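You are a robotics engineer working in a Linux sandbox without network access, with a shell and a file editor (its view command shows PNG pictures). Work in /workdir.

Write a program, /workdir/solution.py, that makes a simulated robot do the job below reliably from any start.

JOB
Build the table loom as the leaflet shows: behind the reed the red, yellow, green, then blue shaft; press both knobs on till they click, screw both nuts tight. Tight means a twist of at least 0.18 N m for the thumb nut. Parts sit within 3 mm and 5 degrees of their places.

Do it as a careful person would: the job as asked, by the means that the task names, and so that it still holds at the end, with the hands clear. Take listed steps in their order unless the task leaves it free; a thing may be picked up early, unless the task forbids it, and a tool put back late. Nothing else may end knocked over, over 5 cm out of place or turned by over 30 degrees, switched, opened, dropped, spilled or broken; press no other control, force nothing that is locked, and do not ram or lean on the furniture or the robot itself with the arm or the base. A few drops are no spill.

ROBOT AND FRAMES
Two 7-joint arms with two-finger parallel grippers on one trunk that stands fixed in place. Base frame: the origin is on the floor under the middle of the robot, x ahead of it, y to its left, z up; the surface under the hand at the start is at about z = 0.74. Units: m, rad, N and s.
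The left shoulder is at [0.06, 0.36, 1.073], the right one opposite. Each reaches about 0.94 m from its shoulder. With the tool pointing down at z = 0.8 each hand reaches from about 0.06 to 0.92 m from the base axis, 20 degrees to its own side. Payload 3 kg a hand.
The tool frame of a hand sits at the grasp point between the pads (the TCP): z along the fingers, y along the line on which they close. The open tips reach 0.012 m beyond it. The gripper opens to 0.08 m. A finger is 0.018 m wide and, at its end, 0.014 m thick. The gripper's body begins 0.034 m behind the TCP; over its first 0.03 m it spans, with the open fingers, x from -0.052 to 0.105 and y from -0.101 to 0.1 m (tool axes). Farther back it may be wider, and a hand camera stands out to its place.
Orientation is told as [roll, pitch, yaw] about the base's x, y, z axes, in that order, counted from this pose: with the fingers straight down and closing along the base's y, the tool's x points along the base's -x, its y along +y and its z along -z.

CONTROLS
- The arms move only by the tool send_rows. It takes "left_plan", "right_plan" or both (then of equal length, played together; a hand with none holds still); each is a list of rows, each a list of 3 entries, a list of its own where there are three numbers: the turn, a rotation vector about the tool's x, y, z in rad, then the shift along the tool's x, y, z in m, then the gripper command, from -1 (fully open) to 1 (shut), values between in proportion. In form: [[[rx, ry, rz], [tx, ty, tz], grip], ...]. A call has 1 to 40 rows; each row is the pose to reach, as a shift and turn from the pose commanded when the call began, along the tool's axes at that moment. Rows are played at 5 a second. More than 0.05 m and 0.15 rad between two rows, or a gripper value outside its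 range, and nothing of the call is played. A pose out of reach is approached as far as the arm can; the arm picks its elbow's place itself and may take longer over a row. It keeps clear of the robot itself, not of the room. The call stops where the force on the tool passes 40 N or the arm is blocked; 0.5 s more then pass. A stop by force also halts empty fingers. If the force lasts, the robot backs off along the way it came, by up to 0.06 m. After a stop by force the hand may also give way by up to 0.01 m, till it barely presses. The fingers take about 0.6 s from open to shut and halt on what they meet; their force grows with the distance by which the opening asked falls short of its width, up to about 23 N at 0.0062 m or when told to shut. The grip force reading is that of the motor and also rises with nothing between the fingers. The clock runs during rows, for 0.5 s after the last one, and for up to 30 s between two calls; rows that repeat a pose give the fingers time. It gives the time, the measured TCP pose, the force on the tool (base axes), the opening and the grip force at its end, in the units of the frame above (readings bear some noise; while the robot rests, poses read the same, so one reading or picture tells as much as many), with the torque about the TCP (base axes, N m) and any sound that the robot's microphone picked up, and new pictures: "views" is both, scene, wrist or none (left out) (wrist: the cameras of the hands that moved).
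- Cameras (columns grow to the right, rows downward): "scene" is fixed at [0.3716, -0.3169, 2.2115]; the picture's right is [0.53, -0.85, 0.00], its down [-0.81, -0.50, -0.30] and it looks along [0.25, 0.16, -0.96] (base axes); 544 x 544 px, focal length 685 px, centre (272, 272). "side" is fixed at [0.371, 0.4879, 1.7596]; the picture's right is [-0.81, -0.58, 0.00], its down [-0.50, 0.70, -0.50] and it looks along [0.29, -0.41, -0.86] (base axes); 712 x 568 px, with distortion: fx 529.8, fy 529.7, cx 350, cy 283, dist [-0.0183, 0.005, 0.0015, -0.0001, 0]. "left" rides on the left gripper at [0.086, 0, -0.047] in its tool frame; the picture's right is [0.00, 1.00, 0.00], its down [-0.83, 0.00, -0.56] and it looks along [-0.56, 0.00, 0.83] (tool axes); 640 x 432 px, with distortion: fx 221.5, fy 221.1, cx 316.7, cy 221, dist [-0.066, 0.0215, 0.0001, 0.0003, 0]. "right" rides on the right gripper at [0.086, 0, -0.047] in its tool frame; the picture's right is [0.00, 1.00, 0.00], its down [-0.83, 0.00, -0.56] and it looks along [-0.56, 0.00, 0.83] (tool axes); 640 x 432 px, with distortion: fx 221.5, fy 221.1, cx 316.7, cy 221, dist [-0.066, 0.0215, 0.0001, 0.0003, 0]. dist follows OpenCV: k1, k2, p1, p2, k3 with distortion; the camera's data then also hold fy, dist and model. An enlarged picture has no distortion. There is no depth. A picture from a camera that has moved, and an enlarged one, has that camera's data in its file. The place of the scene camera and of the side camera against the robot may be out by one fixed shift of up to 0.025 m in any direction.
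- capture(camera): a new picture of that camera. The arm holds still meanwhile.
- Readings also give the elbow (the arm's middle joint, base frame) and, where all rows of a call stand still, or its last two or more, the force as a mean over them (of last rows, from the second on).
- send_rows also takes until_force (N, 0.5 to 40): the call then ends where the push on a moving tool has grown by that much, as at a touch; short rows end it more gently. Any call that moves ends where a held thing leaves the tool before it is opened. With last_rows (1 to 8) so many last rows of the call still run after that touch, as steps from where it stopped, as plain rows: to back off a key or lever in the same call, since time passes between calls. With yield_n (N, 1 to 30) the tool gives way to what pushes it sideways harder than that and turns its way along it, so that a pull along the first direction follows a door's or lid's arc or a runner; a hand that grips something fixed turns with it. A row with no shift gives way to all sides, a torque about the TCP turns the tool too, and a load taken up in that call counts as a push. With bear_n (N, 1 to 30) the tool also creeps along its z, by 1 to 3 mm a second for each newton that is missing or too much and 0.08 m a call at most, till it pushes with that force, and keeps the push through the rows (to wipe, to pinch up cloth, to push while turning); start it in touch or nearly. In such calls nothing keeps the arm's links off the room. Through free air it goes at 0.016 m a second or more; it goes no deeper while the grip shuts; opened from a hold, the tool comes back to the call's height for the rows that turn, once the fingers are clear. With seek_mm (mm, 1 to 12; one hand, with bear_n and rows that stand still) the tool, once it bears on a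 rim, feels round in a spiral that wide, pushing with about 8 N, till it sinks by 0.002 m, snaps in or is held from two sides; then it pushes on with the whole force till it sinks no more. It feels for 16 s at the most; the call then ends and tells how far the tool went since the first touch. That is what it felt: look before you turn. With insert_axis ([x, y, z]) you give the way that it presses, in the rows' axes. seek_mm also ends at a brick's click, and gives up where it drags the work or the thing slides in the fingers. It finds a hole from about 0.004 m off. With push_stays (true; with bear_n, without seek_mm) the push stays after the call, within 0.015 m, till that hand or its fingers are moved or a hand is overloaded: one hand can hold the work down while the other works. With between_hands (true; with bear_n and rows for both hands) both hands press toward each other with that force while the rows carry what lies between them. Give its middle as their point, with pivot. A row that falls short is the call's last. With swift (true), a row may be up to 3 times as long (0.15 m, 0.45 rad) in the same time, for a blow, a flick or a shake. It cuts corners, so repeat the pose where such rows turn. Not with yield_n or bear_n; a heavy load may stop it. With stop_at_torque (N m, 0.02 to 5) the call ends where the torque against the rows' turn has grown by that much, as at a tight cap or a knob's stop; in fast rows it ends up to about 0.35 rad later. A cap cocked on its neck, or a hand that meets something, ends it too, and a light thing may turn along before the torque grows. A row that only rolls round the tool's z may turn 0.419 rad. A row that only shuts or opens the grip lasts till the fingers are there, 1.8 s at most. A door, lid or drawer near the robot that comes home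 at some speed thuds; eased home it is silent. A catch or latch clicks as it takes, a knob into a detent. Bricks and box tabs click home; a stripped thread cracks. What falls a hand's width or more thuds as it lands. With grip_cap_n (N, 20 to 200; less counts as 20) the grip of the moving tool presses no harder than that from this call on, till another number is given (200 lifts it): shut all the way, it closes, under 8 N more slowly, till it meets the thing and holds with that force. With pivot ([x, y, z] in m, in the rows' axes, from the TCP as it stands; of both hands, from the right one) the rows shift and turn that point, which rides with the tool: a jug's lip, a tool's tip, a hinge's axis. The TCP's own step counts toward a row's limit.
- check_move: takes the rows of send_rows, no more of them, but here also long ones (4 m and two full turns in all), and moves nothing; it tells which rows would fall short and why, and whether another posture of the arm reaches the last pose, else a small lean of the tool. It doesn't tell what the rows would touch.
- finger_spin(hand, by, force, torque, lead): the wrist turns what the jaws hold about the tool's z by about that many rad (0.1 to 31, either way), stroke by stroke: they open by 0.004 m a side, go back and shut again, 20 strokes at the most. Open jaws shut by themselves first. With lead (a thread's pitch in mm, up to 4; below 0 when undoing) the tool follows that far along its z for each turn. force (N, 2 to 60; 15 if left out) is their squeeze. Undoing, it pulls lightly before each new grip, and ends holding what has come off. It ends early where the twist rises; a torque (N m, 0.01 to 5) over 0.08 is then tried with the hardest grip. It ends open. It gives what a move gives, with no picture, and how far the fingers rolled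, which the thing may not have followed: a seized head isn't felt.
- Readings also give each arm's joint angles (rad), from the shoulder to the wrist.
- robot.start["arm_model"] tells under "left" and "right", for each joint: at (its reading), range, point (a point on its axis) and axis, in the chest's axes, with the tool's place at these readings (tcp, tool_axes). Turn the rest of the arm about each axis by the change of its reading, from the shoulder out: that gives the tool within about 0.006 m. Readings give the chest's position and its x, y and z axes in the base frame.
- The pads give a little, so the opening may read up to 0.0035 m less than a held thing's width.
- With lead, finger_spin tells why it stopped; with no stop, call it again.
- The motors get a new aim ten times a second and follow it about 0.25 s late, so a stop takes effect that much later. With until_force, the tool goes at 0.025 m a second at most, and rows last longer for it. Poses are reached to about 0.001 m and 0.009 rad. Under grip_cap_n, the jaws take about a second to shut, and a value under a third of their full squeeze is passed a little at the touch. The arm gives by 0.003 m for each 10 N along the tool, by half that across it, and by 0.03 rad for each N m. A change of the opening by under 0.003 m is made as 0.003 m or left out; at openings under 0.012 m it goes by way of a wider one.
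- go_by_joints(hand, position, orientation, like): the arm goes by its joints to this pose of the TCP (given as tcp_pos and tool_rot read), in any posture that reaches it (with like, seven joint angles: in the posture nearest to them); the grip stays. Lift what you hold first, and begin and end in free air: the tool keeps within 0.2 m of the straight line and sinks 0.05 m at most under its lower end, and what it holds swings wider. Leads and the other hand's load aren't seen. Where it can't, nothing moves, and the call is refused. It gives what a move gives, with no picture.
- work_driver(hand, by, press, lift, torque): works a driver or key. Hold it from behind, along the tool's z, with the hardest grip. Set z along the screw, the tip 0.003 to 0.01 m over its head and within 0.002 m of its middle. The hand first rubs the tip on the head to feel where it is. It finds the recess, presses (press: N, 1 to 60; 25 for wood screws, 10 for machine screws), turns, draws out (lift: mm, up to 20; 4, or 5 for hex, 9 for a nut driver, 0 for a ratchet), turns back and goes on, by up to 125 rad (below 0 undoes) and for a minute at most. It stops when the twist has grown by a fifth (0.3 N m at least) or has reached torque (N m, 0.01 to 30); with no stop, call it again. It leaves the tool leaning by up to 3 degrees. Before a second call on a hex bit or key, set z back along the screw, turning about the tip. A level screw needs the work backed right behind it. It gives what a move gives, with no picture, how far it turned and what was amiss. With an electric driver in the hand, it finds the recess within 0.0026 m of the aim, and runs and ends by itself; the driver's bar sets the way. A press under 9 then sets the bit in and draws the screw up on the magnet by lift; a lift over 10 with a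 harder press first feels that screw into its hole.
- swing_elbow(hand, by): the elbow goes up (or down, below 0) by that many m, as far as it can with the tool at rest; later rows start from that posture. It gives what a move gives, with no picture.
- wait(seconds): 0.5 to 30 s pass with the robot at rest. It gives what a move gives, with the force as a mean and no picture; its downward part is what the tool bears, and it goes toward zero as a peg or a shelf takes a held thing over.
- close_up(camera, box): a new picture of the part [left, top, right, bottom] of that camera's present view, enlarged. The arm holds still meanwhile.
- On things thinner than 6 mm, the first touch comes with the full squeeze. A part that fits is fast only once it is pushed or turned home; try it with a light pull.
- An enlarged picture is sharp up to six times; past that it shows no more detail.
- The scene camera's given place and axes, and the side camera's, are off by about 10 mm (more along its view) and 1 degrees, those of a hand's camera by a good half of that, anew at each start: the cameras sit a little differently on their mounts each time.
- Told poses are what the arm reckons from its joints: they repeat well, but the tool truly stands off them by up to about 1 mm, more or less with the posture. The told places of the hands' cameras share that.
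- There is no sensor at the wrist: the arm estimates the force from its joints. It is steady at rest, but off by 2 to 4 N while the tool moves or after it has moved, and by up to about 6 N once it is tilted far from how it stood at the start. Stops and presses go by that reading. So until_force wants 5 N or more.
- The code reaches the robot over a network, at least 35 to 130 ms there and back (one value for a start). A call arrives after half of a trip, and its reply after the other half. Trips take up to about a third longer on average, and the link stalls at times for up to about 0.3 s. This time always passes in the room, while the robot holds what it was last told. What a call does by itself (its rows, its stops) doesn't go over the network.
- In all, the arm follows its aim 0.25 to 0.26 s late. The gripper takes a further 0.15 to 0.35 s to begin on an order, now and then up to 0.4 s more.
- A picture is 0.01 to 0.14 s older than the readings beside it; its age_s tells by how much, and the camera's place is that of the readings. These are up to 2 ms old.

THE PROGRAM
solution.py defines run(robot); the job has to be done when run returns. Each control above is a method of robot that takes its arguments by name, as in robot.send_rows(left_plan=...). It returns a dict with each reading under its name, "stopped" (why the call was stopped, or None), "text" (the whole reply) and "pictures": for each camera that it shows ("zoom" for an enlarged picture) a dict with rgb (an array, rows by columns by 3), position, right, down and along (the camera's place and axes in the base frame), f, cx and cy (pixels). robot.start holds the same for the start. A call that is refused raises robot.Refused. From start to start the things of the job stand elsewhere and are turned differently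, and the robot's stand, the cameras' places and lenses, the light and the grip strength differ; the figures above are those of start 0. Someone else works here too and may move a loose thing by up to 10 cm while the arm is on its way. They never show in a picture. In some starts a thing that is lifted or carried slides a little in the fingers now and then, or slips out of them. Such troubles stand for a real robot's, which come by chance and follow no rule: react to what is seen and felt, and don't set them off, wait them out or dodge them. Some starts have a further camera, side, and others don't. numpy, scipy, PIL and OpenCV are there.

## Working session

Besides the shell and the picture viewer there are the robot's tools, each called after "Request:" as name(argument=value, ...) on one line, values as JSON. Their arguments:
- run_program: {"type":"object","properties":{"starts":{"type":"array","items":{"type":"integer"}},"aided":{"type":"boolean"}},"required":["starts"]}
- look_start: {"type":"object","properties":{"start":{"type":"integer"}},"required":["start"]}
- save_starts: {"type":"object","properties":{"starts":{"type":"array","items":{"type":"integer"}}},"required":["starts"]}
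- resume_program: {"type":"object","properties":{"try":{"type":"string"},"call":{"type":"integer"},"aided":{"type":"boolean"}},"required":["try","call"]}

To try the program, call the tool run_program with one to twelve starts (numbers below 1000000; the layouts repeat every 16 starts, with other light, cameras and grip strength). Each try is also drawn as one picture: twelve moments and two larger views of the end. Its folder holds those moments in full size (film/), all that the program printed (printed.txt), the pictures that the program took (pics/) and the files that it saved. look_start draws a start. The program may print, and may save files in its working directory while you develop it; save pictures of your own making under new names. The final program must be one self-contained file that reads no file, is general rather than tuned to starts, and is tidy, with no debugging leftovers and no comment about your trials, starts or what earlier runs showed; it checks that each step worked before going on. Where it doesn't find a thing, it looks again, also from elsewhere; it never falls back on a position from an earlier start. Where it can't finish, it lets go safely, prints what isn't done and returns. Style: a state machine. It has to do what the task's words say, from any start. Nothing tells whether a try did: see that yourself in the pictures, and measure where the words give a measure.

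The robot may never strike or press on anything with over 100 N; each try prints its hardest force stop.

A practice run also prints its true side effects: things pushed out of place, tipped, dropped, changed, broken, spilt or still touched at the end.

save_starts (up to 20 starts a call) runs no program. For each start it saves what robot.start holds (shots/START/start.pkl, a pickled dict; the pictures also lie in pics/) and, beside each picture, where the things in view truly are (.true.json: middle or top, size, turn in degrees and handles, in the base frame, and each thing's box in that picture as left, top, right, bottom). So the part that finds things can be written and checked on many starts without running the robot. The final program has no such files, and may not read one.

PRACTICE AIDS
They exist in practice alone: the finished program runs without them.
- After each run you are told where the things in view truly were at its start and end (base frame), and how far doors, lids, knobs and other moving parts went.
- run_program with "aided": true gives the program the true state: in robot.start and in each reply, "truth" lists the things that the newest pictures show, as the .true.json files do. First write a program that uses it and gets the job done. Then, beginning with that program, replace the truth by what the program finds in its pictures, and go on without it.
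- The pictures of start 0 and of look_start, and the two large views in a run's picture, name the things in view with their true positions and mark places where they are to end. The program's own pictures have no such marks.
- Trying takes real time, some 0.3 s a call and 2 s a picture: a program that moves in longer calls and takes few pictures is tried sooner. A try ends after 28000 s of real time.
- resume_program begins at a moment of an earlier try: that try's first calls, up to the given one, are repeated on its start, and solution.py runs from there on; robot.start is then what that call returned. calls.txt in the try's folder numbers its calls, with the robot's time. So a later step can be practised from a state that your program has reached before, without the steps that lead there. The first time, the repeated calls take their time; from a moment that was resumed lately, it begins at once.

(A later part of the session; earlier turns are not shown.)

```bash
cd /workdir && grep -v "^   held\|^   host\|^   base\|^   aim\|^   over\|^   goal\|^   carry\|^   push" runs/039_start1002/log.txt | grep -v "^\[.*\] \(take\|carry\|release\|choose\|aim\|insert\|check\)" | cut -c1-200 | head -230
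```

```text
[1] survey c0 t0 
   calibrate [np.float64(0.85), np.float64(0.64)] [ 1.   2.  -0.2  3.1 -5.8 -2.2] [ 773.6  -46.   739.8   -0.1   -0.1 1451.6]
   calibrate [np.float64(0.87), np.float64(0.62)] [-2.5  1.8 -3.  -2.9 12.9 -3.2] [ 772.4  -46.4  738.4    0.7    0.3 1450.3]
   stock []
[3] sight c46 t97 park knob l
   sight 0.93 [-0.8  0.4 -0.3  0.  -0.   0. ]
   take 33.00 False [ 0.6  0.2 -0.3 -4.   2.   4. ] [0.6 0.6 1.7]
[6] park c54 t146 
   park [ 0.5 -0.9 -0.1 -7.  -3.7  3.2] [0.3 1.2 1.5]
[8] sight c58 t151 park base l
   sight 0.78 [-0.  -0.4  1.2  0.   1.8  0.5]
   take 36.50 False [-0.3 -0.1 -0.1  1.4 -3.6  2. ] [0.  0.7 1.2]
[10] draw c65 t165 
   draw 37.20 None [ 2.1  1.5 -1.7]
[11] search c69 t177 
   found base 0.89 [  0.7 -12.8  -1.    2.2   5.1  24.5]
[13] sight c76 t195 left side l
   sight 0.82 [ 0.3  0.  -0.   0.3 -0.6  0.4]
   take 16.10 False [-0.3  0.   0.3 -0.7  3.1  1.7] [-1.   0.3  1.7]
   sink False [-0.1  0.2 11.3 -1.8 12.   0.5] [13.1  9.5] [-3.1  1.8  2.2]
   sink False [0.  0.4 9.4 0.5 5.2 0.8] [10.2  8.6] [-0.5 -0.5 -3.7]
   sink False [ 0.2  0.2  0.7  0.4  0.4 -0.3] [0.8 0.7] [1.2 0.5 0.4]
   examine left side 0.93 [ 0.4  0.2 -0.1 -1.9 -1.3  0.6]
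[23] sight c125 t258 right side l
   sight 0.84 [ 0.2 -0.6 -0.2  0.1 -0.3 -0.3]
   take 16.10 False [-0.1  0.1 -0.3 -0.7  2.8  3.4] [0.9 0.7 0.8]
   sink False [-0.3  0.1  8.7  2.2 -2.4 -1.9] [8.3 9.1] [-0.1 -0.7 -1.5]
   sink False [ 0.4  0.2  0.2  2.2 -6.3 -2.2] [-0.8  1.1] [ 0.4  0.3 -2.3]
   examine right side 0.92 [-0.7  0.1  0.  -1.6  1.8 -0.4]
[31] sight c157 t297 cloth roller r
   sight 0.63 [-0.8  1.   0.3  0.  -0.2 -3.4]
   take 30.10 False [ 0.1  0.7 -0.4 -4.  -1.6  3.9] [-0.8  1.2  0.3]
   sink False [-0.6 -0.3 29.6 -1.7  4.  -3. ] [30.1 29. ] [ 0.2  1.  -0.7]
   sink False [-0.4  0.1  0.2 -1.7  4.6 -4.1] [ 0.7 -0.5] [0.3 1.  1.2]
   examine cloth roller 0.86 [-0.5 -0.  -0.3  0.   0.4 -2.2]
[39] sight c188 t342 warp roller r
   sight 0.60 [-0.4 -0.1 -0.1  0.   0.6 -0.6]
   take 30.10 False [-0.6  0.4  0.6 -1.7  0.1 -2.2] [-1.2 -0.8  1. ]
   sink False [ 0.1 -0.1 29.7  2.6 -0.3  3.4] [29.7 29.8] [-0.3  0.7 -1.9]
   sink False [ 0.1 -0.5  0.2  2.6 -0.3  3.3] [0.2 0.3] [-0.2  0.3 -0.4]
   examine warp roller 0.89 [ 0.8 -0.2 -0.2 -0.   0.   3.1]
[47] sight c220 t386 cloth knob l
   sight 0.98 [ 0.5 -1.  -0.5  0.  -0.   0. ]
   take 32.60 False [-0.  -0.6 -0.6  7.3 -1.4 -0.3] [-0.2  1.1  1.8]
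[50] brace c228 t411 
   brace
   braced [ 0.1 -0.1  0.1 -3.9 -3.7  0.9] [-0.2  0.7 -0.8]
[51] align c233 t419 
   stub 1.00 [-1.3 -0.8 -0.1  0.   0.   0. ]
[52] press c236 t420 
   TEXT send_rows ['heard: snap']
[55] sight c251 t442 warp knob l
   sight 0.96 [ 0.8  0.8 -0.4 -0.   0.   0. ]
   take 33.20 False [ 0.  -0.6 -0.5  3.1 -3.1  2.3] [-0.9  0.7  0.8]
[58] brace c258 t461 
   brace
   braced [ 0.8 -0.2 -0.6 -1.7 -2.7  3.1] [-0.2  1.  -0.4]
[59] align c263 t468 
   stub 0.96 [-0.7 -0.7 -0.  -0.  -0.   0. ]
[60] press c266 t470 
   TEXT send_rows ['heard: snap']
[63] sight c279 t490 front beam l
   sight 0.67 [-1.4  0.8 -0.6 -0.   0.1  2.4]
   take 16.10 False [ 0.5 -0.2  0.5 -1.   0.4 -3.2] [-0.6  0.   0.4]
   sink False [ 0.2  0.5  5.9 -2.4 -4.1  0.6] [5.3 6.4] [-1.4  0.9  5. ]
   sink False [ 0.3  0.4  5.7  1.5 -4.5 -0.4] [5.1 6.3] [-2.5  2.  13.6]
   sink False [ 0.   0.4  5.9  1.4 -3.4 -0. ] [5.4 6.3] [-2.3 -0.2  3.6]
   sink True [ 0.1  0.4  5.8  3.4 -4.4  0.5] [5.2 6.4] [-1.9  0.6  0.6]
   sink False [ 1.  -0.1  5.8  3.4 -6.   0.9] [5.  6.6] [-1.  -0.9  3.6]
   sink True [ 1.  -0.1  5.9  1.4 -5.8  0.4] [5.1 6.6] [-1.  -0.9  1.1]
   sink False [-1.6 -0.1  2.9  3.4 -4.7  0.4] [2.2 3.5] [0.7 0.9 0.3]
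   sink False [-1.7 -0.  -0.1  3.4 -5.7 -0. ] [-0.9  0.7] [-1.1 -0.4  1.4]
   examine front beam 0.98 [ 0.  -0.3  0.1  0.2  1.7  0.1]
[75] sight c339 t551 back beam l
   sight 1.00 [ 2.3  0.6 -0.7  0.  -0.2 -0.9]
   take 16.10 False [-1.  -0.6 -1.4 -6.6 -5.7  0.7] [0.2 1.1 3.2]
   sink True [ 0.6 -0.1  6.3  2.1 -2.8 -0.4] [5.9 6.7] [-1.2  2.1  1.4]
   sink True [ 1.1 -0.2  6.3  2.1 -4.1 -0.2] [5.7 6.8] [-0.3  2.   0.2]
   sink False [ 0.7 -0.1  6.   2.7 -3.7 -0.3] [5.5 6.5] [-1.7 -0.3  6.7]
   sink True [ 1.  -0.2  5.9  2.7 -4.1  0.9] [5.4 6.5] [-1.  -0.3  0.4]
   sink False [ 1.2  0.3  5.9  2.6 -5.1 -2.5] [5.2 6.6] [-3.1 -0.2  3.3]
   sink True [ 1.7  0.4  5.9  2.6 -6.7 -2. ] [5.  6.8] [-1.7  1.5  1.2]
   sink False [-0.6  0.2  5.6 -2.3 -2.5 -0.6] [5.2 5.9] [-1.   1.1  5.3]
   sink True [-0.4  0.2  5.7 -0.3 -3.4 -0.7] [5.2 6.1] [0.3 0.3 0.7]
   sink True [ 1.1  0.4  5.9 -0.4 -6.1 -2.3] [5.1 6.7] [-1.6  0.6  3.1]
   sink True [ 1.3  0.4  5.8 -0.4 -5.8 -2. ] [5.1 6.6] [-0.1  0.   1.1]
   sink False [ 0.3 -0.2  5.7 -1.2 -6.2 -0.3] [4.9 6.5] [-0.1 -0.3  4.8]
   sink True [ 0.5 -0.2  5.8 -1.2 -4.9 -0.4] [5.2 6.5] [-1.3  1.2  2. ]
   sink True [ 0.8  0.8 14.3 -2.2 -4.6 -4.5] [13.7 14.9] [-3.6  1.3  2.3]
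   sink True [ 1.4 -0.6  5.3  0.7 -8.  -2.2] [4.3 6.4] [0.1 0.  1.2]
   sink True [ 1.5 -0.6  5.4  0.7 -7.1 -1.9] [4.5 6.4] [ 0.2 -0.2  1.7]
   sink False [-1.7  0.8  5.1 -1.1 38.1 -5.9] [10.2 -0. ] [-3.8  0.7  5.7]
   sink False [-1.2 -0.9  5.4 -1.7 15.1  6.5] [7.4 3.4] [-2.3  1.1  4. ]
   sink False [ 2.3  0.4  5.7  0.2 -6.5 -2.7] [4.9 6.6] [-2.2  1.7  5.8]
   sink True [ 2.8  0.4  5.9  0.2 -7.8 -2.8] [4.8 6.9] [0.3 0.4 1.5]
   sink False [-1.9 -0.2  3.4  0.2 -7.2 -2.8] [2.5 4.4] [0.8 1.1 0.2]
   sink False [-2.  -0.2  0.   0.2 -7.  -3. ] [-0.9  1. ] [-0.9  0.9  2. ]
   examine back beam 0.93 [ 0.1 -0.1  0.3  0.4  2.6 -2.6]
[97] sight c466 t672 right post r
   sight 0.82 [ 0.6  0.6 -0.8  1.2 -3.  -1.2]
   take 22.00 False [-0.2 -0.2 -0.3 -5.1  1.5  4. ] [-0.6  0.6  0.2]
   sink False [ 0.4 -0.1  8.9 -1.8 -6.6 -6.3] [8.5 9.2] [-0.9  2.3 -2.4]
   sink False [ 0.3 -0.   0.2 -0.8 -5.9 -5.6] [-0.2  0.5] [-1.8  1.7 -1.7]
   examine right post 0.79 [-0.2  0.  -1.1  1.   0.2 -5.4]
[105] sight c499 t721 left post r
   sight 0.84 [ 1.1  0.7 -0.9 -0.3 -3.1 -1.2]
   take 22.00 False [ 0.1 -0.4 -0.6  1.  -2.6 -1.6] [ 0.   1.1 -0.9]
   sink False [ 0.3  0.2  9.7  3.7 -4.   0.5] [9.5 9.9] [ 0.   0.8 -2.6]
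   sink False [ 0.3 -0.1 -0.1  4.  -3.9 -1. ] [-0.3  0.1] [-1.2  1.5 -2.6]
   examine left post 0.93 [ 0.2  0.  -0.7 -2.3 -0.3  2.1]
[113] sight c532 t764 red shaft r
   sight 0.93 [-0.4 -0.9 -0.2 -2.8 -0.3  2.7]
   take 5.70 False [ 0.5  0.5 -1.2 -4.6 -2.9  0.8] [-3.   1.2  0.1]
   sink False [  0.5   0.1 107.5   0.3   1.8  -3.4] [107.7 107.3] [ 0.   0.4 -0.9]
   sink False [-2.3  0.2 -0.5  0.3 18.2 -1.2] [ 1. -2.] [-1.2  1.4 -0.7]
   examine red shaft 0.89 [-3.7  1.2 -1.6  6.7  2.1 -1.5]
[121] sight c562 t803 yellow shaft r
   sight 0.96 [-0.  -0.4  0.3  0.7  0.   5.8]
   take 5.70 False [-0.3 -0.3  0.2 -0.9 -0.1  2.1] [-0.9  1.4  0.5]
   sink False [  0.5  -0.  108.3   0.3   2.8  -2.3] [108.5 108. ] [-1.1  2.1 -0.4]
   sink False [ 0.4  0.  -0.1  0.2  4.9 -0.8] [ 0.3 -0.5] [-0.8  0.7 -0.5]
   examine yellow shaft 1.00 [-0.3  0.  -0.3 -0.4  4.3 -0.2]
[129] sight c593 t842 green shaft r
   sight 0.86 [-0.3 -1.1  0.1 -3.1 -0.8  1.5]
   take 6.60 False [ -0.4   1.5  -0.5 -10.2   0.9   0.8] [-4.2  0.8  1.8]
   sink False [  0.5   0.5 107.2  -1.5  -1.1  -4.6] [107.1 107.3] [ 0.2  0.6 -0.1]
   sink False [-2.6  0.1  0.  -1.4 20.  -3.3] [ 1.7 -1.7] [-0.3  1.7 -1.3]
   examine green shaft 0.96 [ 0.3  0.1  0.3 -1.  15.7 -2.5]
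[137] sight c624 t882 blue shaft r
   sight 0.93 [-1.3 -0.1  0.8  0.6 -0.5  8.5]
   take 5.70 False [ 0.7 -0.2 -0.5 -4.4  3.6  6.1] [-1.3  2.   0.2]
   sink False [  0.4   0.2 107.5  -2.   -5.8   4.7] [107.  107.9] [-1.5  0.5 -0.4]
   sink False [ 0.2  0.1 -0.  -2.1 -5.8  2.4] [-0.5  0.4] [-1.6  1.4 -2.1]
   examine blue shaft 0.95 [-0.7  0.1 -0.4 -1.9  8.6  1.5]
[145] sight c654 t920 castle top l
   sight 0.96 [-0.2  0.5 -1.3  0.   0.6  1.2]
   take 43.60 False [-0.1  0.2 -0.1 -2.   2.4 -1.4] [-0.4  1.7  1.1]
   sink False [-0.2 -0.  21.4  2.7 -4.1 -0.3] [21.  21.9] [0.3 1.  0.6]
   sink False [ 0.1 -0.4 -0.3  2.6 -2.6  0.1] [-0.5  0. ] [0.8 0.4 1.6]
   examine castle top 0.98 [ 0.2 -0.4 -0.3  0.3  0.5  0.3]
[153] sight c686 t962 left nut l
   sight 0.86 [-1.1  1.3  0.   0.   0.   0. ]
   take 24.60 False [-0.1 -0.1  0.1 -2.   0.   3.8] [-1.1  1.3  0.2]
   sink False [ 0.4  0.2  5.3  0.5 -5.9  0.1] [5.2 5.4] [-1.1  1.2 -0.4]
[158] screw c702 t989 
   spin 12.57 False [ 0.6  0.4  4.5  0.5  3.1 -4. ] 38.70
[159] screw c704 t1040 
   spin 12.57 False [  0.4   0.4   1.1   5.5  15.  -12.1] 38.70
[160] screw c706 t1092 
   spin 12.57 False [  0.5  -0.   -0.5   7.5  17.  -14.1] 38.70
[161] screw c708 t1144 
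   TEXT finger_spin ['the twist at the wrist rose to the torque asked for']
   spin 0.04 True [   0.6   -0.2   -0.7   -0.8   18.2 -115.1] 38.70
[162] tighten c710 t1158 
   spin 1.50 False [    0.3     0.1    -0.7    -8.8    11.5 -1614.1] 38.90
   TEXT finger_spin ['the twist at the wrist rose to the torque asked for']
   spin 0.04 True [    0.2    -0.6    -1.6   -11.2     6.5 -1749.1] 38.90
[165] sight c716 t1185 right nut l
   sight 0.87 [-0.9  2.2 -0.1  0.   0.   0. ]
   take 25.10 False [-0.1  0.6 -0.5 -0.   2.  -0.2] [ 0.6 -0.4  1.6]
   sink False [-0.7  0.   5.9  1.3 -2.6  1.6] [5.9 6. ] [-0.7  1.6  2. ]
[170] screw c733 t1211 
   spin 12.57 False [ 0.8  0.   4.5 -0.7  9.4 -1.5] 38.70
[171] screw c735 t1263 
   spin 12.57 False [ 0.6  0.2  1.   3.4 12.3 -8.6] 38.70
[172] screw c737 t1315 
   TEXT finger_spin ['the twist at the wrist rose to the torque asked for']
   spin 12.23 True [  2.3   0.1  -1.2   4.5  13.9 -52.6] 38.70
[173] tighten c739 t1374 
   spin 1.50 False [    0.7     1.3    -1.7    -7.3    18.7 -1547.4] 39.40
   TEXT finger_spin ['the twist at the wrist rose to the torque asked for']
   spin 1.17 True [    1.1    -0.5    -2.     -9.3     5.3 -1780.6] 39.80
[176] sight c745 t1419 reed r
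   sight 0.76 [-1.  -0.8 -0.6 -0.7  0.2 -2.7]
   take 11.20 False [ 0.2  1.3 -0.4 -7.5  0.3 -2.6] [-2.3  2.3  1.7]
   sink True [ 1.8 -2.1 15.8 -9.1 -7.2  2.2] [15.1 16.4] [-0.8  2.  -0.5]
   sink False [  5.   -0.6  11.   -2.6 -27.9   0.2] [ 8.6 13.4] [ 0.3 -0.3  4.2]
   examine reed 0.76 [ -0.7   0.    8.9  -0.2 -14.1   0.7]
   examine reed 0.66 [  9.5   0.3   8.7   3.4 -92.9  -3.6]
Setback: the reed does not sit in its place
[185] recover c809 t1501 
[187] sight c811 t1510 reed r
   sight 0.81 [-0.3 -0.5  0.8 -0.6 -0.2  5.2]
   take 7.70 False [ 0.4 -0.5 -0.6  4.6  1.   1.8] [-0.3  2.8 -0.2]
   sink False [  6.3  -0.5  11.3  -0.4 -53.3  -2.2] [ 6.7 15.8] [-0.7  0.1  5.3]
   TEXT send_rows ['stopped in row 12 (right hand): the held thing left the tool; the commanded pose is now the measured one']
Setback: the reed has slipped out of the fingers
[193] recover c845 t1553 
   examine reed 0.61 [ 0.3  0.3 -0.  -1.8  4.5  0.4]
[196] sight c850 t1559 reed cap l
   sight 0.80 [ 0.4  0.4 -1.3 -0.   0.6  0.2]
   take 21.30 False [ 0.1  0.7 -0.1  1.9 -0.6 -5.2] [-1.4  0.5  0.1]
   TEXT send_rows ['stopped in row 2 (left hand): the force on the tool passed its limit at 54 N (the readings are from after the stop); the commanded pose is now the measured one']
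   sink True [ 5.1 -0.  28.1 17.6 90.3 -2.8] [36.1 20.1] [ 0.7 -0.6  2.9]
   TEXT send_rows ['stopped in row 2 (left hand): the force on the tool passed its limit at 43 N (the readings are from after the stop); the commanded pose is now the measured one']
   TEXT send_rows ['stopped in row 7 (left hand): the force on the tool passed its limit at 46 N (the readings are from after the stop); the commanded pose is now the measured one']
   TEXT send_rows ['stopped in row 5 (left hand): the force on the tool passed its limit at 52 N (the readings are from after the stop); the commanded pose is now the measured one']
   sink True [-3.9  1.  35.4 40.7 94.3 -3. ] [42.9 27.9] [ 2.1 -2.2  4.6]
   TEXT send_rows ['stopped in row 2 (left hand): the force on the tool passed its limit at 49 N (the readings are from after the stop); the commanded pose is now the measured one']
   TEXT send_rows ['stopped in row 5 (left hand): the force on the tool passed its limit at 50 N (the readings are from after the stop); the commanded pose is now the measured one']
   sink True [-0.5  1.8 31.5 52.  40.4  0.4] [35.  27.9] [ 2.1 -0.7  0.4]
   TEXT send_rows ['stopped in row 2 (left hand): the force on the tool passed its limit at 44 N (the readings are from after the stop); the commanded pose is now the measured one']
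   TEXT send_rows ['stopped in row 5 (left hand): the force on the tool passed its limit at 51 N (the readings are from after the stop); the commanded pose is now the measured one']
   sink True [-1.3  1.9 31.1 53.7 22.  -5.4] [33.3 28.9] [ 0.2 -0.1  3.8]
   TEXT send_rows ['stopped in row 2 (left hand): the force on the tool passed its limit at 47 N (the readings are from after the stop); the commanded pose is now the measured one']
   TEXT send_rows ['stopped in row 5 (left hand): the force on the tool passed its limit at 48 N (the readings are from after the stop); the commanded pose is now the measured one']
   sink True [-4.5  2.  31.2 55.5 27.6 -4.9] [33.8 28.5] [0.2 0.1 6.7]
   TEXT send_rows ['stopped in row 2 (left hand): the force on the tool passed its limit at 50 N (the readings are from after the stop); the commanded pose is now the measured one']
   TEXT send_rows ['stopped in row 6 (left hand): the force on the tool passed its limit at 101 N (the readings are from after the stop); the commanded pose is now the measured one']
   TEXT send_rows ['stopped in row 6 (left hand): the force on the tool passed its limit at 48 N (the readings are from after the stop); the commanded pose is now the measured one']
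   sink True [ -0.7   3.5  44.   25.3 -18.8   4. ] [44.3 43.7] [ 2.6 -0.5  1.8]
   TEXT send_rows ['stopped in row 2 (left hand): the force on the tool passed its limit at 44 N (the readings are from after the stop); the commanded pose is now the measured one']
   TEXT send_rows ['stopped in row 4 (left hand): the force on the tool passed its limit at 50 N (the readings are from after the stop); the commanded pose is now the measured one']
   sink True [ -0.1   3.7  43.7  28.2 -19.   -0.4] [44.  43.4] [ 3.3 -0.4  4.6]
   TEXT send_rows ['stopped in row 2 (left hand): the force on the tool passed its limit at 49 N (the readings are from after the stop); the commanded pose is now the measured one']
   TEXT send_rows ['stopped in row 5 (left hand): the force on the tool passed its limit at 56 N (the readings are from after the stop); the commanded pose is now the measured one']
   sink True [ -0.4   3.2  43.6  23.3 -18.1  -5.5] [44.  43.3] [ 4.3 -1.2  4.9]
   TEXT send_rows ['stopped in row 2 (left hand): the force on the tool passed its limit at 48 N (the readings are from after the stop); the commanded pose is now the measured one']
   TEXT send_rows ['stopped in row 4 (left hand): the force on the tool passed its limit at 51 N (the readings are from after the stop); the commanded pose is now the measured one']
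   sink True [ -0.9   3.5  43.4  18.4 -18.1  -8.6] [43.7 43. ] [ 3.8 -2.2  6. ]
   TEXT send_rows ['stopped in row 2 (left hand): the force on the tool passed its limit at 50 N (the readings are from after the stop); the commanded pose is now the measured one']
Setback: the reed cap hangs askew in the fingers
[212] recover c983 t1694 
[214] sight c989 t1710 reed cap l
   sight 0.74 [-2.6  7.1 -2.  -0.6  0.7 -1.8]
   take 23.30 False [ 0.7  0.6  0.5 -0.7  0.7 -4. ] [ 0.  -0.6  1.2]
Setback: the loom is not where it was
[218] recover c1009 t1735 
[220] search c1015 t1751 
   found base 0.29 [  6.1  -6.6  -0.6  -0.8   0.5 -24.8]
```

View /workdir/runs/039_start1002/film.png

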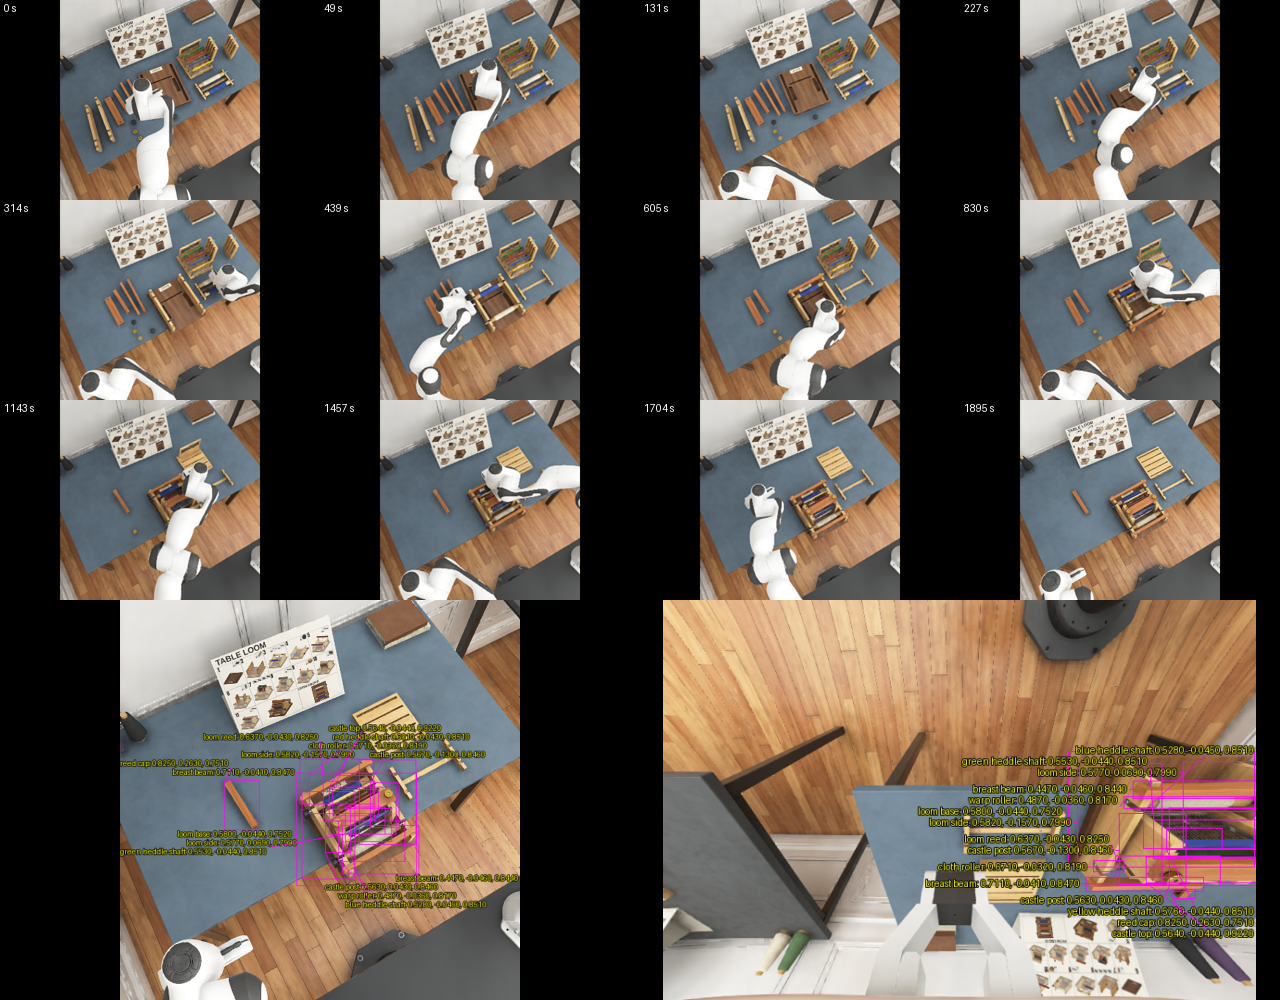

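```bash
cd /workdir && awk '/\[176\]/,/\[201\]/' runs/039_start1002/log.txt | cut -c1-170; ls runs/039_start1002/ | grep "ov_\(7[4-9]\|8\)"; sed -n '850,880p' runs/039_start1002/calls.txt | cut -c1-220
```

```text
[176] sight c745 t1419 reed r
   sight 0.76 [-1.  -0.8 -0.6 -0.7  0.2 -2.7]
[177] take c752 t1432 
   take 11.20 False [ 0.2  1.3 -0.4 -7.5  0.3 -2.6] [-2.3  2.3  1.7]
[178] carry c755 t1438 
   carry 7.30
[179] aim c757 t1445 
   held 0.91 [-4.1 -0.  -3.8 -0.   6.2  1. ]
   held 0.97 [ 1.8 -0.3  0.1 -0.1 -8.   1.7]
   base 0.87 [ 0.1 -0.8  1.9  1.4 -0.4  1.6]
   aim
   goal [ 0.  0.  0. -0.  0. -0.]
[180] insert c767 t1456 
   over [-0.2 -0.2 18.3 -5.1 -1.2  0.6]
   held 1.00 [ 3.2 -0.1 -0.1 -0.  -5.9 -0.4]
   sink True [ 1.8 -2.1 15.8 -9.1 -7.2  2.2] [15.1 16.4] [-0.8  2.  -0.5]
[181] aim c775 t1463 
   held 0.97 [ 0.  -0.   0.   0.  -0.3 -0.4]
   held 0.91 [-2.3 -0.2 -0.3 -0.1 -0.2  0.2]
   base 0.89 [ 0.  -0.3  0.  -1.4 -0.3 -0.7]
   aim
   goal [ 0.  0.  0. -0. -0. -0.]
[182] insert c785 t1474 
   over [-0.2  0.1 18.2 -0.7 -1.3  0.6]
   held 1.00 [  5.5   0.1  -0.5   0.1 -25.6  -0.5]
   sink False [  5.   -0.6  11.   -2.6 -27.9   0.2] [ 8.6 13.4] [ 0.3 -0.3  4.2]
[183] release c792 t1484 
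[184] check c795 t1489 
   examine reed 0.76 [ -0.7   0.    8.9  -0.2 -14.1   0.7]
   base 0.79 [ 0.3 -0.1 -1.1 -3.2  0.1 -0.3]
   examine reed 0.66 [  9.5   0.3   8.7   3.4 -92.9  -3.6]
Setback: the reed does not sit in its place
[185] recover c809 t1501 
[186] choose c811 t1510 
[187] sight c811 t1510 reed r
   sight 0.81 [-0.3 -0.5  0.8 -0.6 -0.2  5.2]
[188] take c815 t1514 
   take 7.70 False [ 0.4 -0.5 -0.6  4.6  1.   1.8] [-0.3  2.8 -0.2]
[189] carry c818 t1521 
   carry 7.70
[190] aim c820 t1526 
   held 0.88 [  3.2  -0.2  -2.8  -0.  -21.3   0.8]
   held 0.91 [-0.1  0.  -0.2  0.   0.2  0.3]
   base 0.90 [-0.5  0.1  1.3  2.9  0.4  0.8]
   aim
   goal [0. 0. 0. 0. 0. 0.]
[191] insert c830 t1537 
   over [ 0.3  0.4 18.4  1.8 -0.4 -2.8]
   held 1.00 [  6.1  -0.3  -1.1  -0.1 -48.9   0.5]
   sink False [  6.3  -0.5  11.3  -0.4 -53.3  -2.2] [ 6.7 15.8] [-0.7  0.1  5.3]
[192] aim c835 t1542 
   held 0.91 [-0.1  0.1 -0.2  0.   0.6 -0.4]
   held 0.98 [ 0.1  0.1 -0.   0.  -0.5 -0.6]
   base 0.88 [ 0.1 -0.1  0.6  0.   0.  -0. ]
   aim
   goal [ 0.  0.  0.  0.  0. -0.]
   TEXT send_rows ['stopped in row 12 (right hand): the held thing left the tool; the commanded pose is now the measured one']
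Setback: the reed has slipped out of the fingers
[193] recover c845 t1553 
[194] check c847 t1559 
   examine reed 0.61 [ 0.3  0.3 -0.  -1.8  4.5  0.4]
[195] choose c850 t1559 
[196] sight c850 t1559 reed cap l
   sight 0.80 [ 0.4  0.4 -1.3 -0.   0.6  0.2]
[197] take c854 t1564 
   take 21.30 False [ 0.1  0.7 -0.1  1.9 -0.6 -5.2] [-1.4  0.5  0.1]
[198] carry c857 t1570 
   carry 21.30
[199] aim c859 t1577 
   held 0.93 [-0.2 -0.2 -0.1 -0.   0.1 -2. ]
   held 0.98 [ 0.2 -0.1 -0.1 -0.  -1.1  0.1]
   base 0.85 [ 0.8  1.4 -0.6  2.3 -0.8 -0.5]
   host 0.47 [ -0.1   0.2  -0.  -10.9  -0.3   1.3]
   aim
   goal [-0.  -3.1 -6.8 10.9  0.3  1.3]
[200] insert c870 t1587 
   TEXT send_rows ['stopped in row 2 (left hand): the force on the tool passed its limit at 54 N (the readings are from after the stop); the commanded pose is now the mea
   over [ 0.2 -0.4 19.  10.6 -0.1 -0.9]
   held 0.90 [ 5.1 -0.1 10.2 -0.1 90.4 -0.6]
   sink True [ 5.1 -0.  28.1 17.6 90.3 -2.8] [36.1 20.1] [ 0.7 -0.6  2.9]
   TEXT send_rows ['stopped in row 2 (left hand): the force on the tool passed its limit at 43 N (the readings are from after the stop); the commanded pose is now the mea
[201] aim c879 t1596 
ov_752_sight.jpg
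ov_766_aim.jpg
ov_784_aim.jpg
ov_798_examine.jpg
ov_809_examine.jpg
ov_815_sight.jpg
ov_829_aim.jpg
ov_844_aim.jpg
ov_850_examine.jpg
ov_854_sight.jpg
ov_868_aim.jpg
ov_888_aim.jpg
850 1559.1 s close_up
851 1563.7 s send_rows
852 1563.8 s close_up
853 1564.1 s close_up
854 1564.2 s close_up
855 1566.9 s send_rows
856 1569.0 s send_rows
857 1570.4 s send_rows
858 1572.1 s send_rows
859 1577.3 s send_rows
860 1578.8 s send_rows
861 1580.2 s send_rows
862 1580.3 s close_up
863 1580.5 s close_up
864 1580.7 s close_up
865 1582.3 s send_rows
866 1582.5 s close_up
867 1582.7 s close_up
868 1582.8 s close_up
869 1586.3 s send_rows
870 1587.3 s send_rows
871 1588.8 s send_rows
872 1589.8 s send_rows
873 1590.6 s send_rows
874 1591.4 s send_rows
875 1592.3 s send_rows
876 1593.6 s send_rows
877 1593.7 s close_up
878 1595.2 s send_rows
879 1596.3 s send_rows
880 1597.8 s send_rows
```

View /workdir/runs/039_start1002/ov_868_aim.jpg

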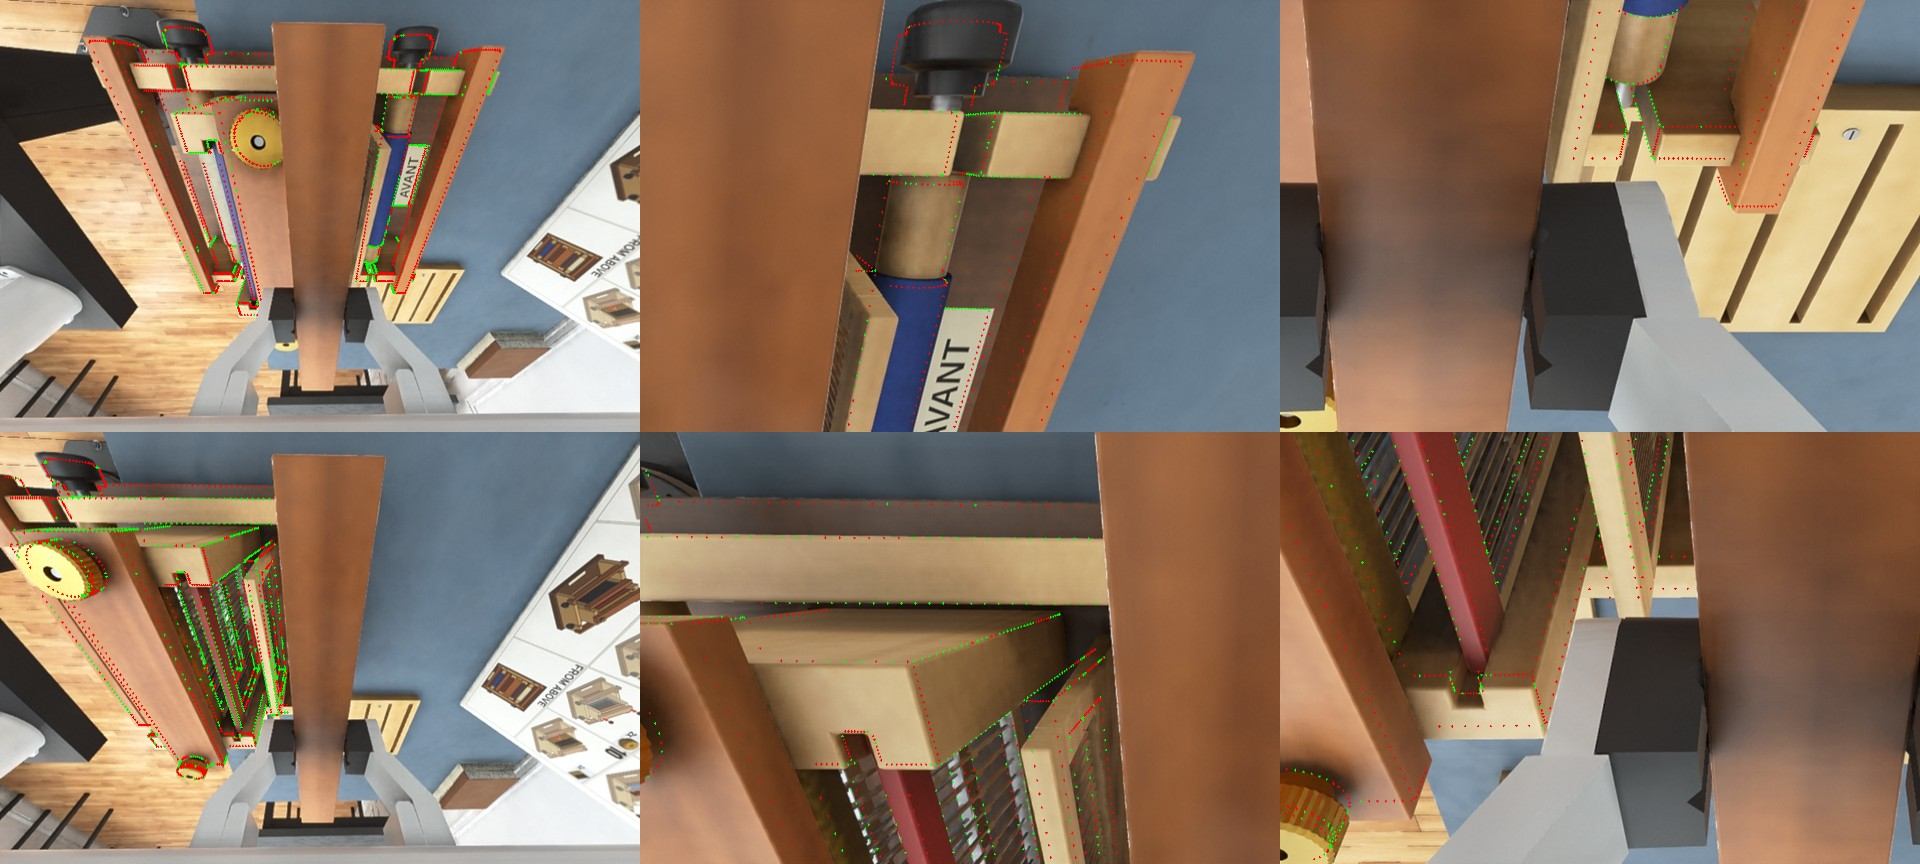

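View /workdir/runs/039_start1002/ov_850_examine.jpg

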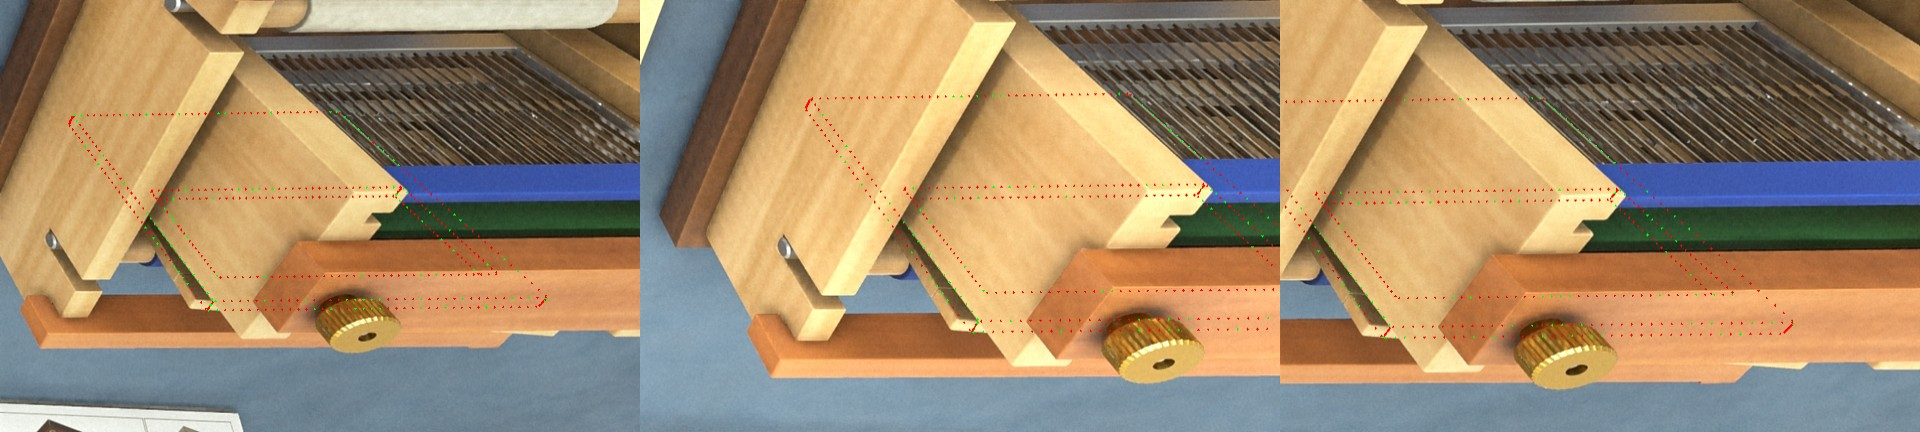

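View /workdir/runs/039_start1002/ov_784_aim.jpg

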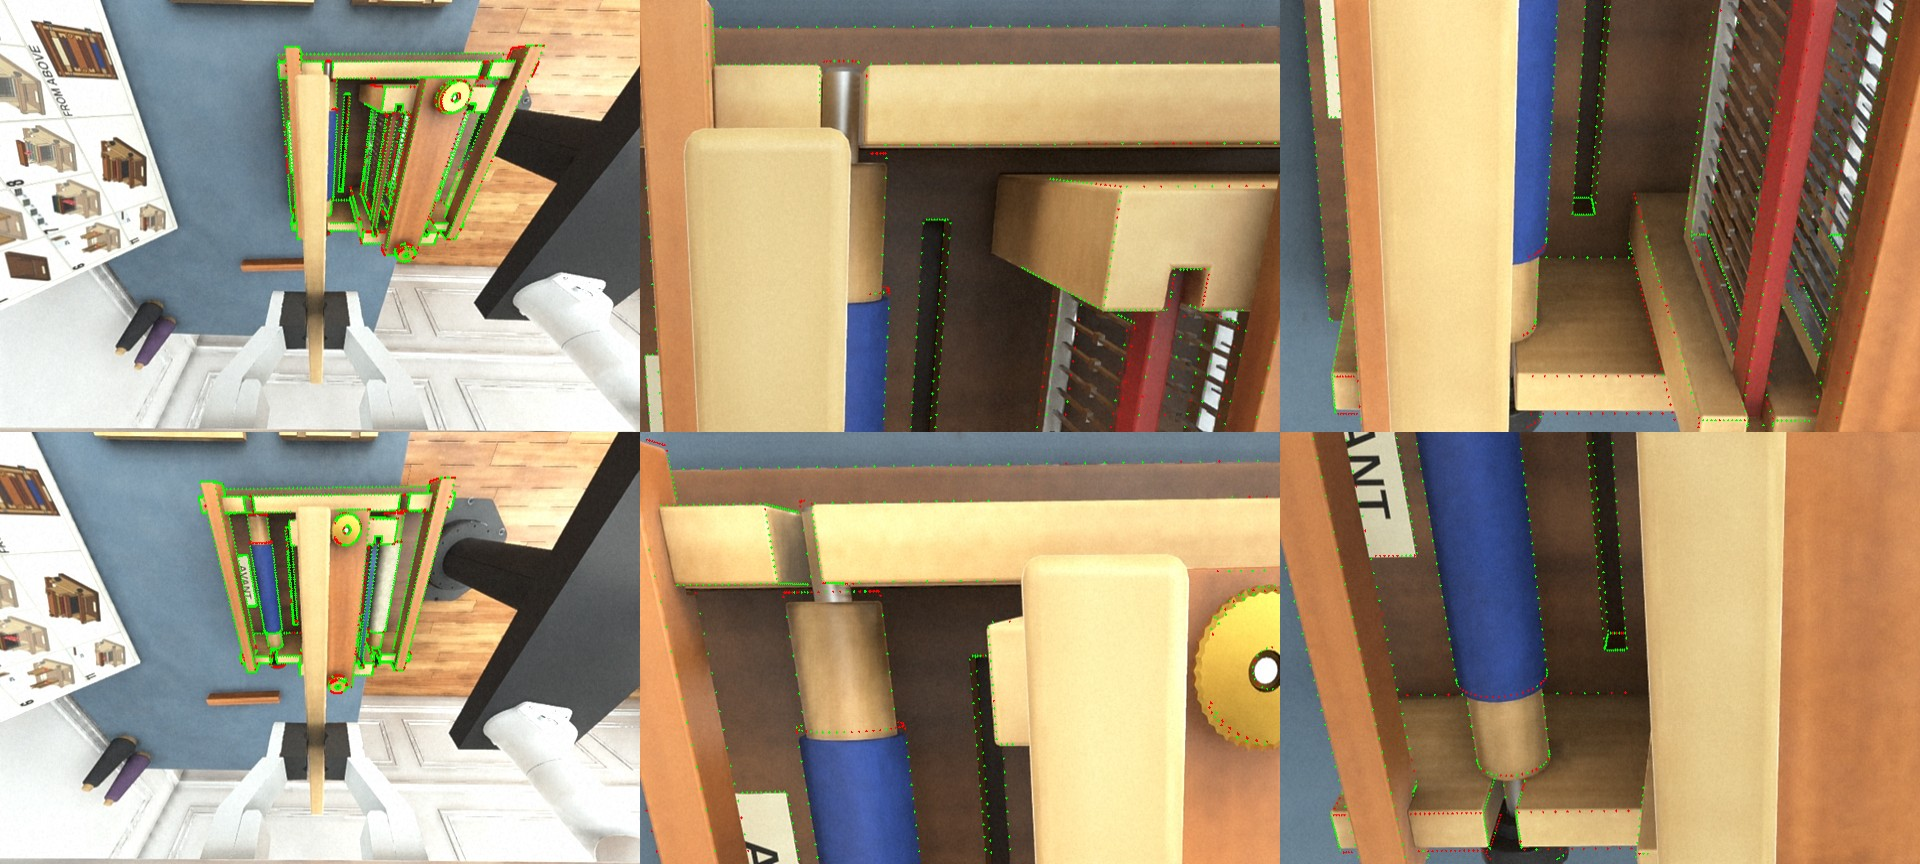

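```bash
cd /workdir && cat tools/cam.py; ls runs/039_start1002/pics | sed -n '1,4p;400,420p'; ls runs/039_start1002/pics | wc -l; sed -n '755,795p' runs/039_start1002/calls.txt | paste -sd' '
```

```text
import json,numpy as np,cv2
from PIL import Image
np.set_printoptions(precision=4,suppress=True,linewidth=160)
def load(f):
    f=f.rsplit('.',1)[0] if f.endswith(('.png','.json')) else f
    p=json.load(open(f+'.json'));p={k:(np.array(v) if isinstance(v,list) else v) for k,v in p.items()}
    p['rgb']=np.array(Image.open(f+'.png').convert('RGB'));return p
def back(p,u,v,z):
    K=np.array([[p['f'],0,p['cx']],[0,p.get('fy',p['f']),p['cy']],[0,0,1.]])
    x=cv2.undistortPoints(np.array([[[u,v]]],float),K,np.array(p.get('dist',np.zeros(5)),float))[0,0]
    d=x[0]*p['right']+x[1]*p['down']+p['along'];return p['position']+d*(z-p['position'][2])/d[2]
000_left.json
000_left.png
000_right.json
000_right.png
477_zoom.png
478_zoom.json
478_zoom.png
479_zoom.json
479_zoom.png
481_zoom.json
481_zoom.png
482_zoom.json
482_zoom.png
483_zoom.json
483_zoom.png
487_zoom.json
487_zoom.png
491_zoom.json
491_zoom.png
493_zoom.json
493_zoom.png
498_zoom.json
498_zoom.png
500_zoom.json
500_zoom.png
786
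755 1438.4 s send_rows 756 1440.0 s send_rows 757 1445.4 s send_rows 758 1447.9 s send_rows 759 1449.1 s send_rows 760 1449.3 s close_up 761 1449.5 s close_up 762 1449.7 s close_up 763 1451.3 s send_rows 764 1451.5 s close_up 765 1451.7 s close_up 766 1451.8 s close_up 767 1455.6 s send_rows 768 1457.1 s send_rows 769 1458.0 s send_rows 770 1458.8 s send_rows 771 1459.7 s send_rows 772 1460.5 s send_rows 773 1461.8 s send_rows 774 1462.0 s close_up 775 1463.0 s send_rows 776 1465.6 s send_rows 777 1466.8 s send_rows 778 1467.0 s close_up 779 1467.2 s close_up 780 1467.3 s close_up 781 1469.0 s send_rows 782 1469.1 s close_up 783 1469.3 s close_up 784 1469.5 s close_up 785 1473.5 s send_rows 786 1474.9 s send_rows 787 1475.8 s send_rows 788 1476.6 s send_rows 789 1477.5 s send_rows 790 1482.9 s send_rows 791 1484.0 s send_rows 792 1484.1 s close_up 793 1486.0 s send_rows 794 1487.9 s send_rows 795 1488.9 s send_rows
```

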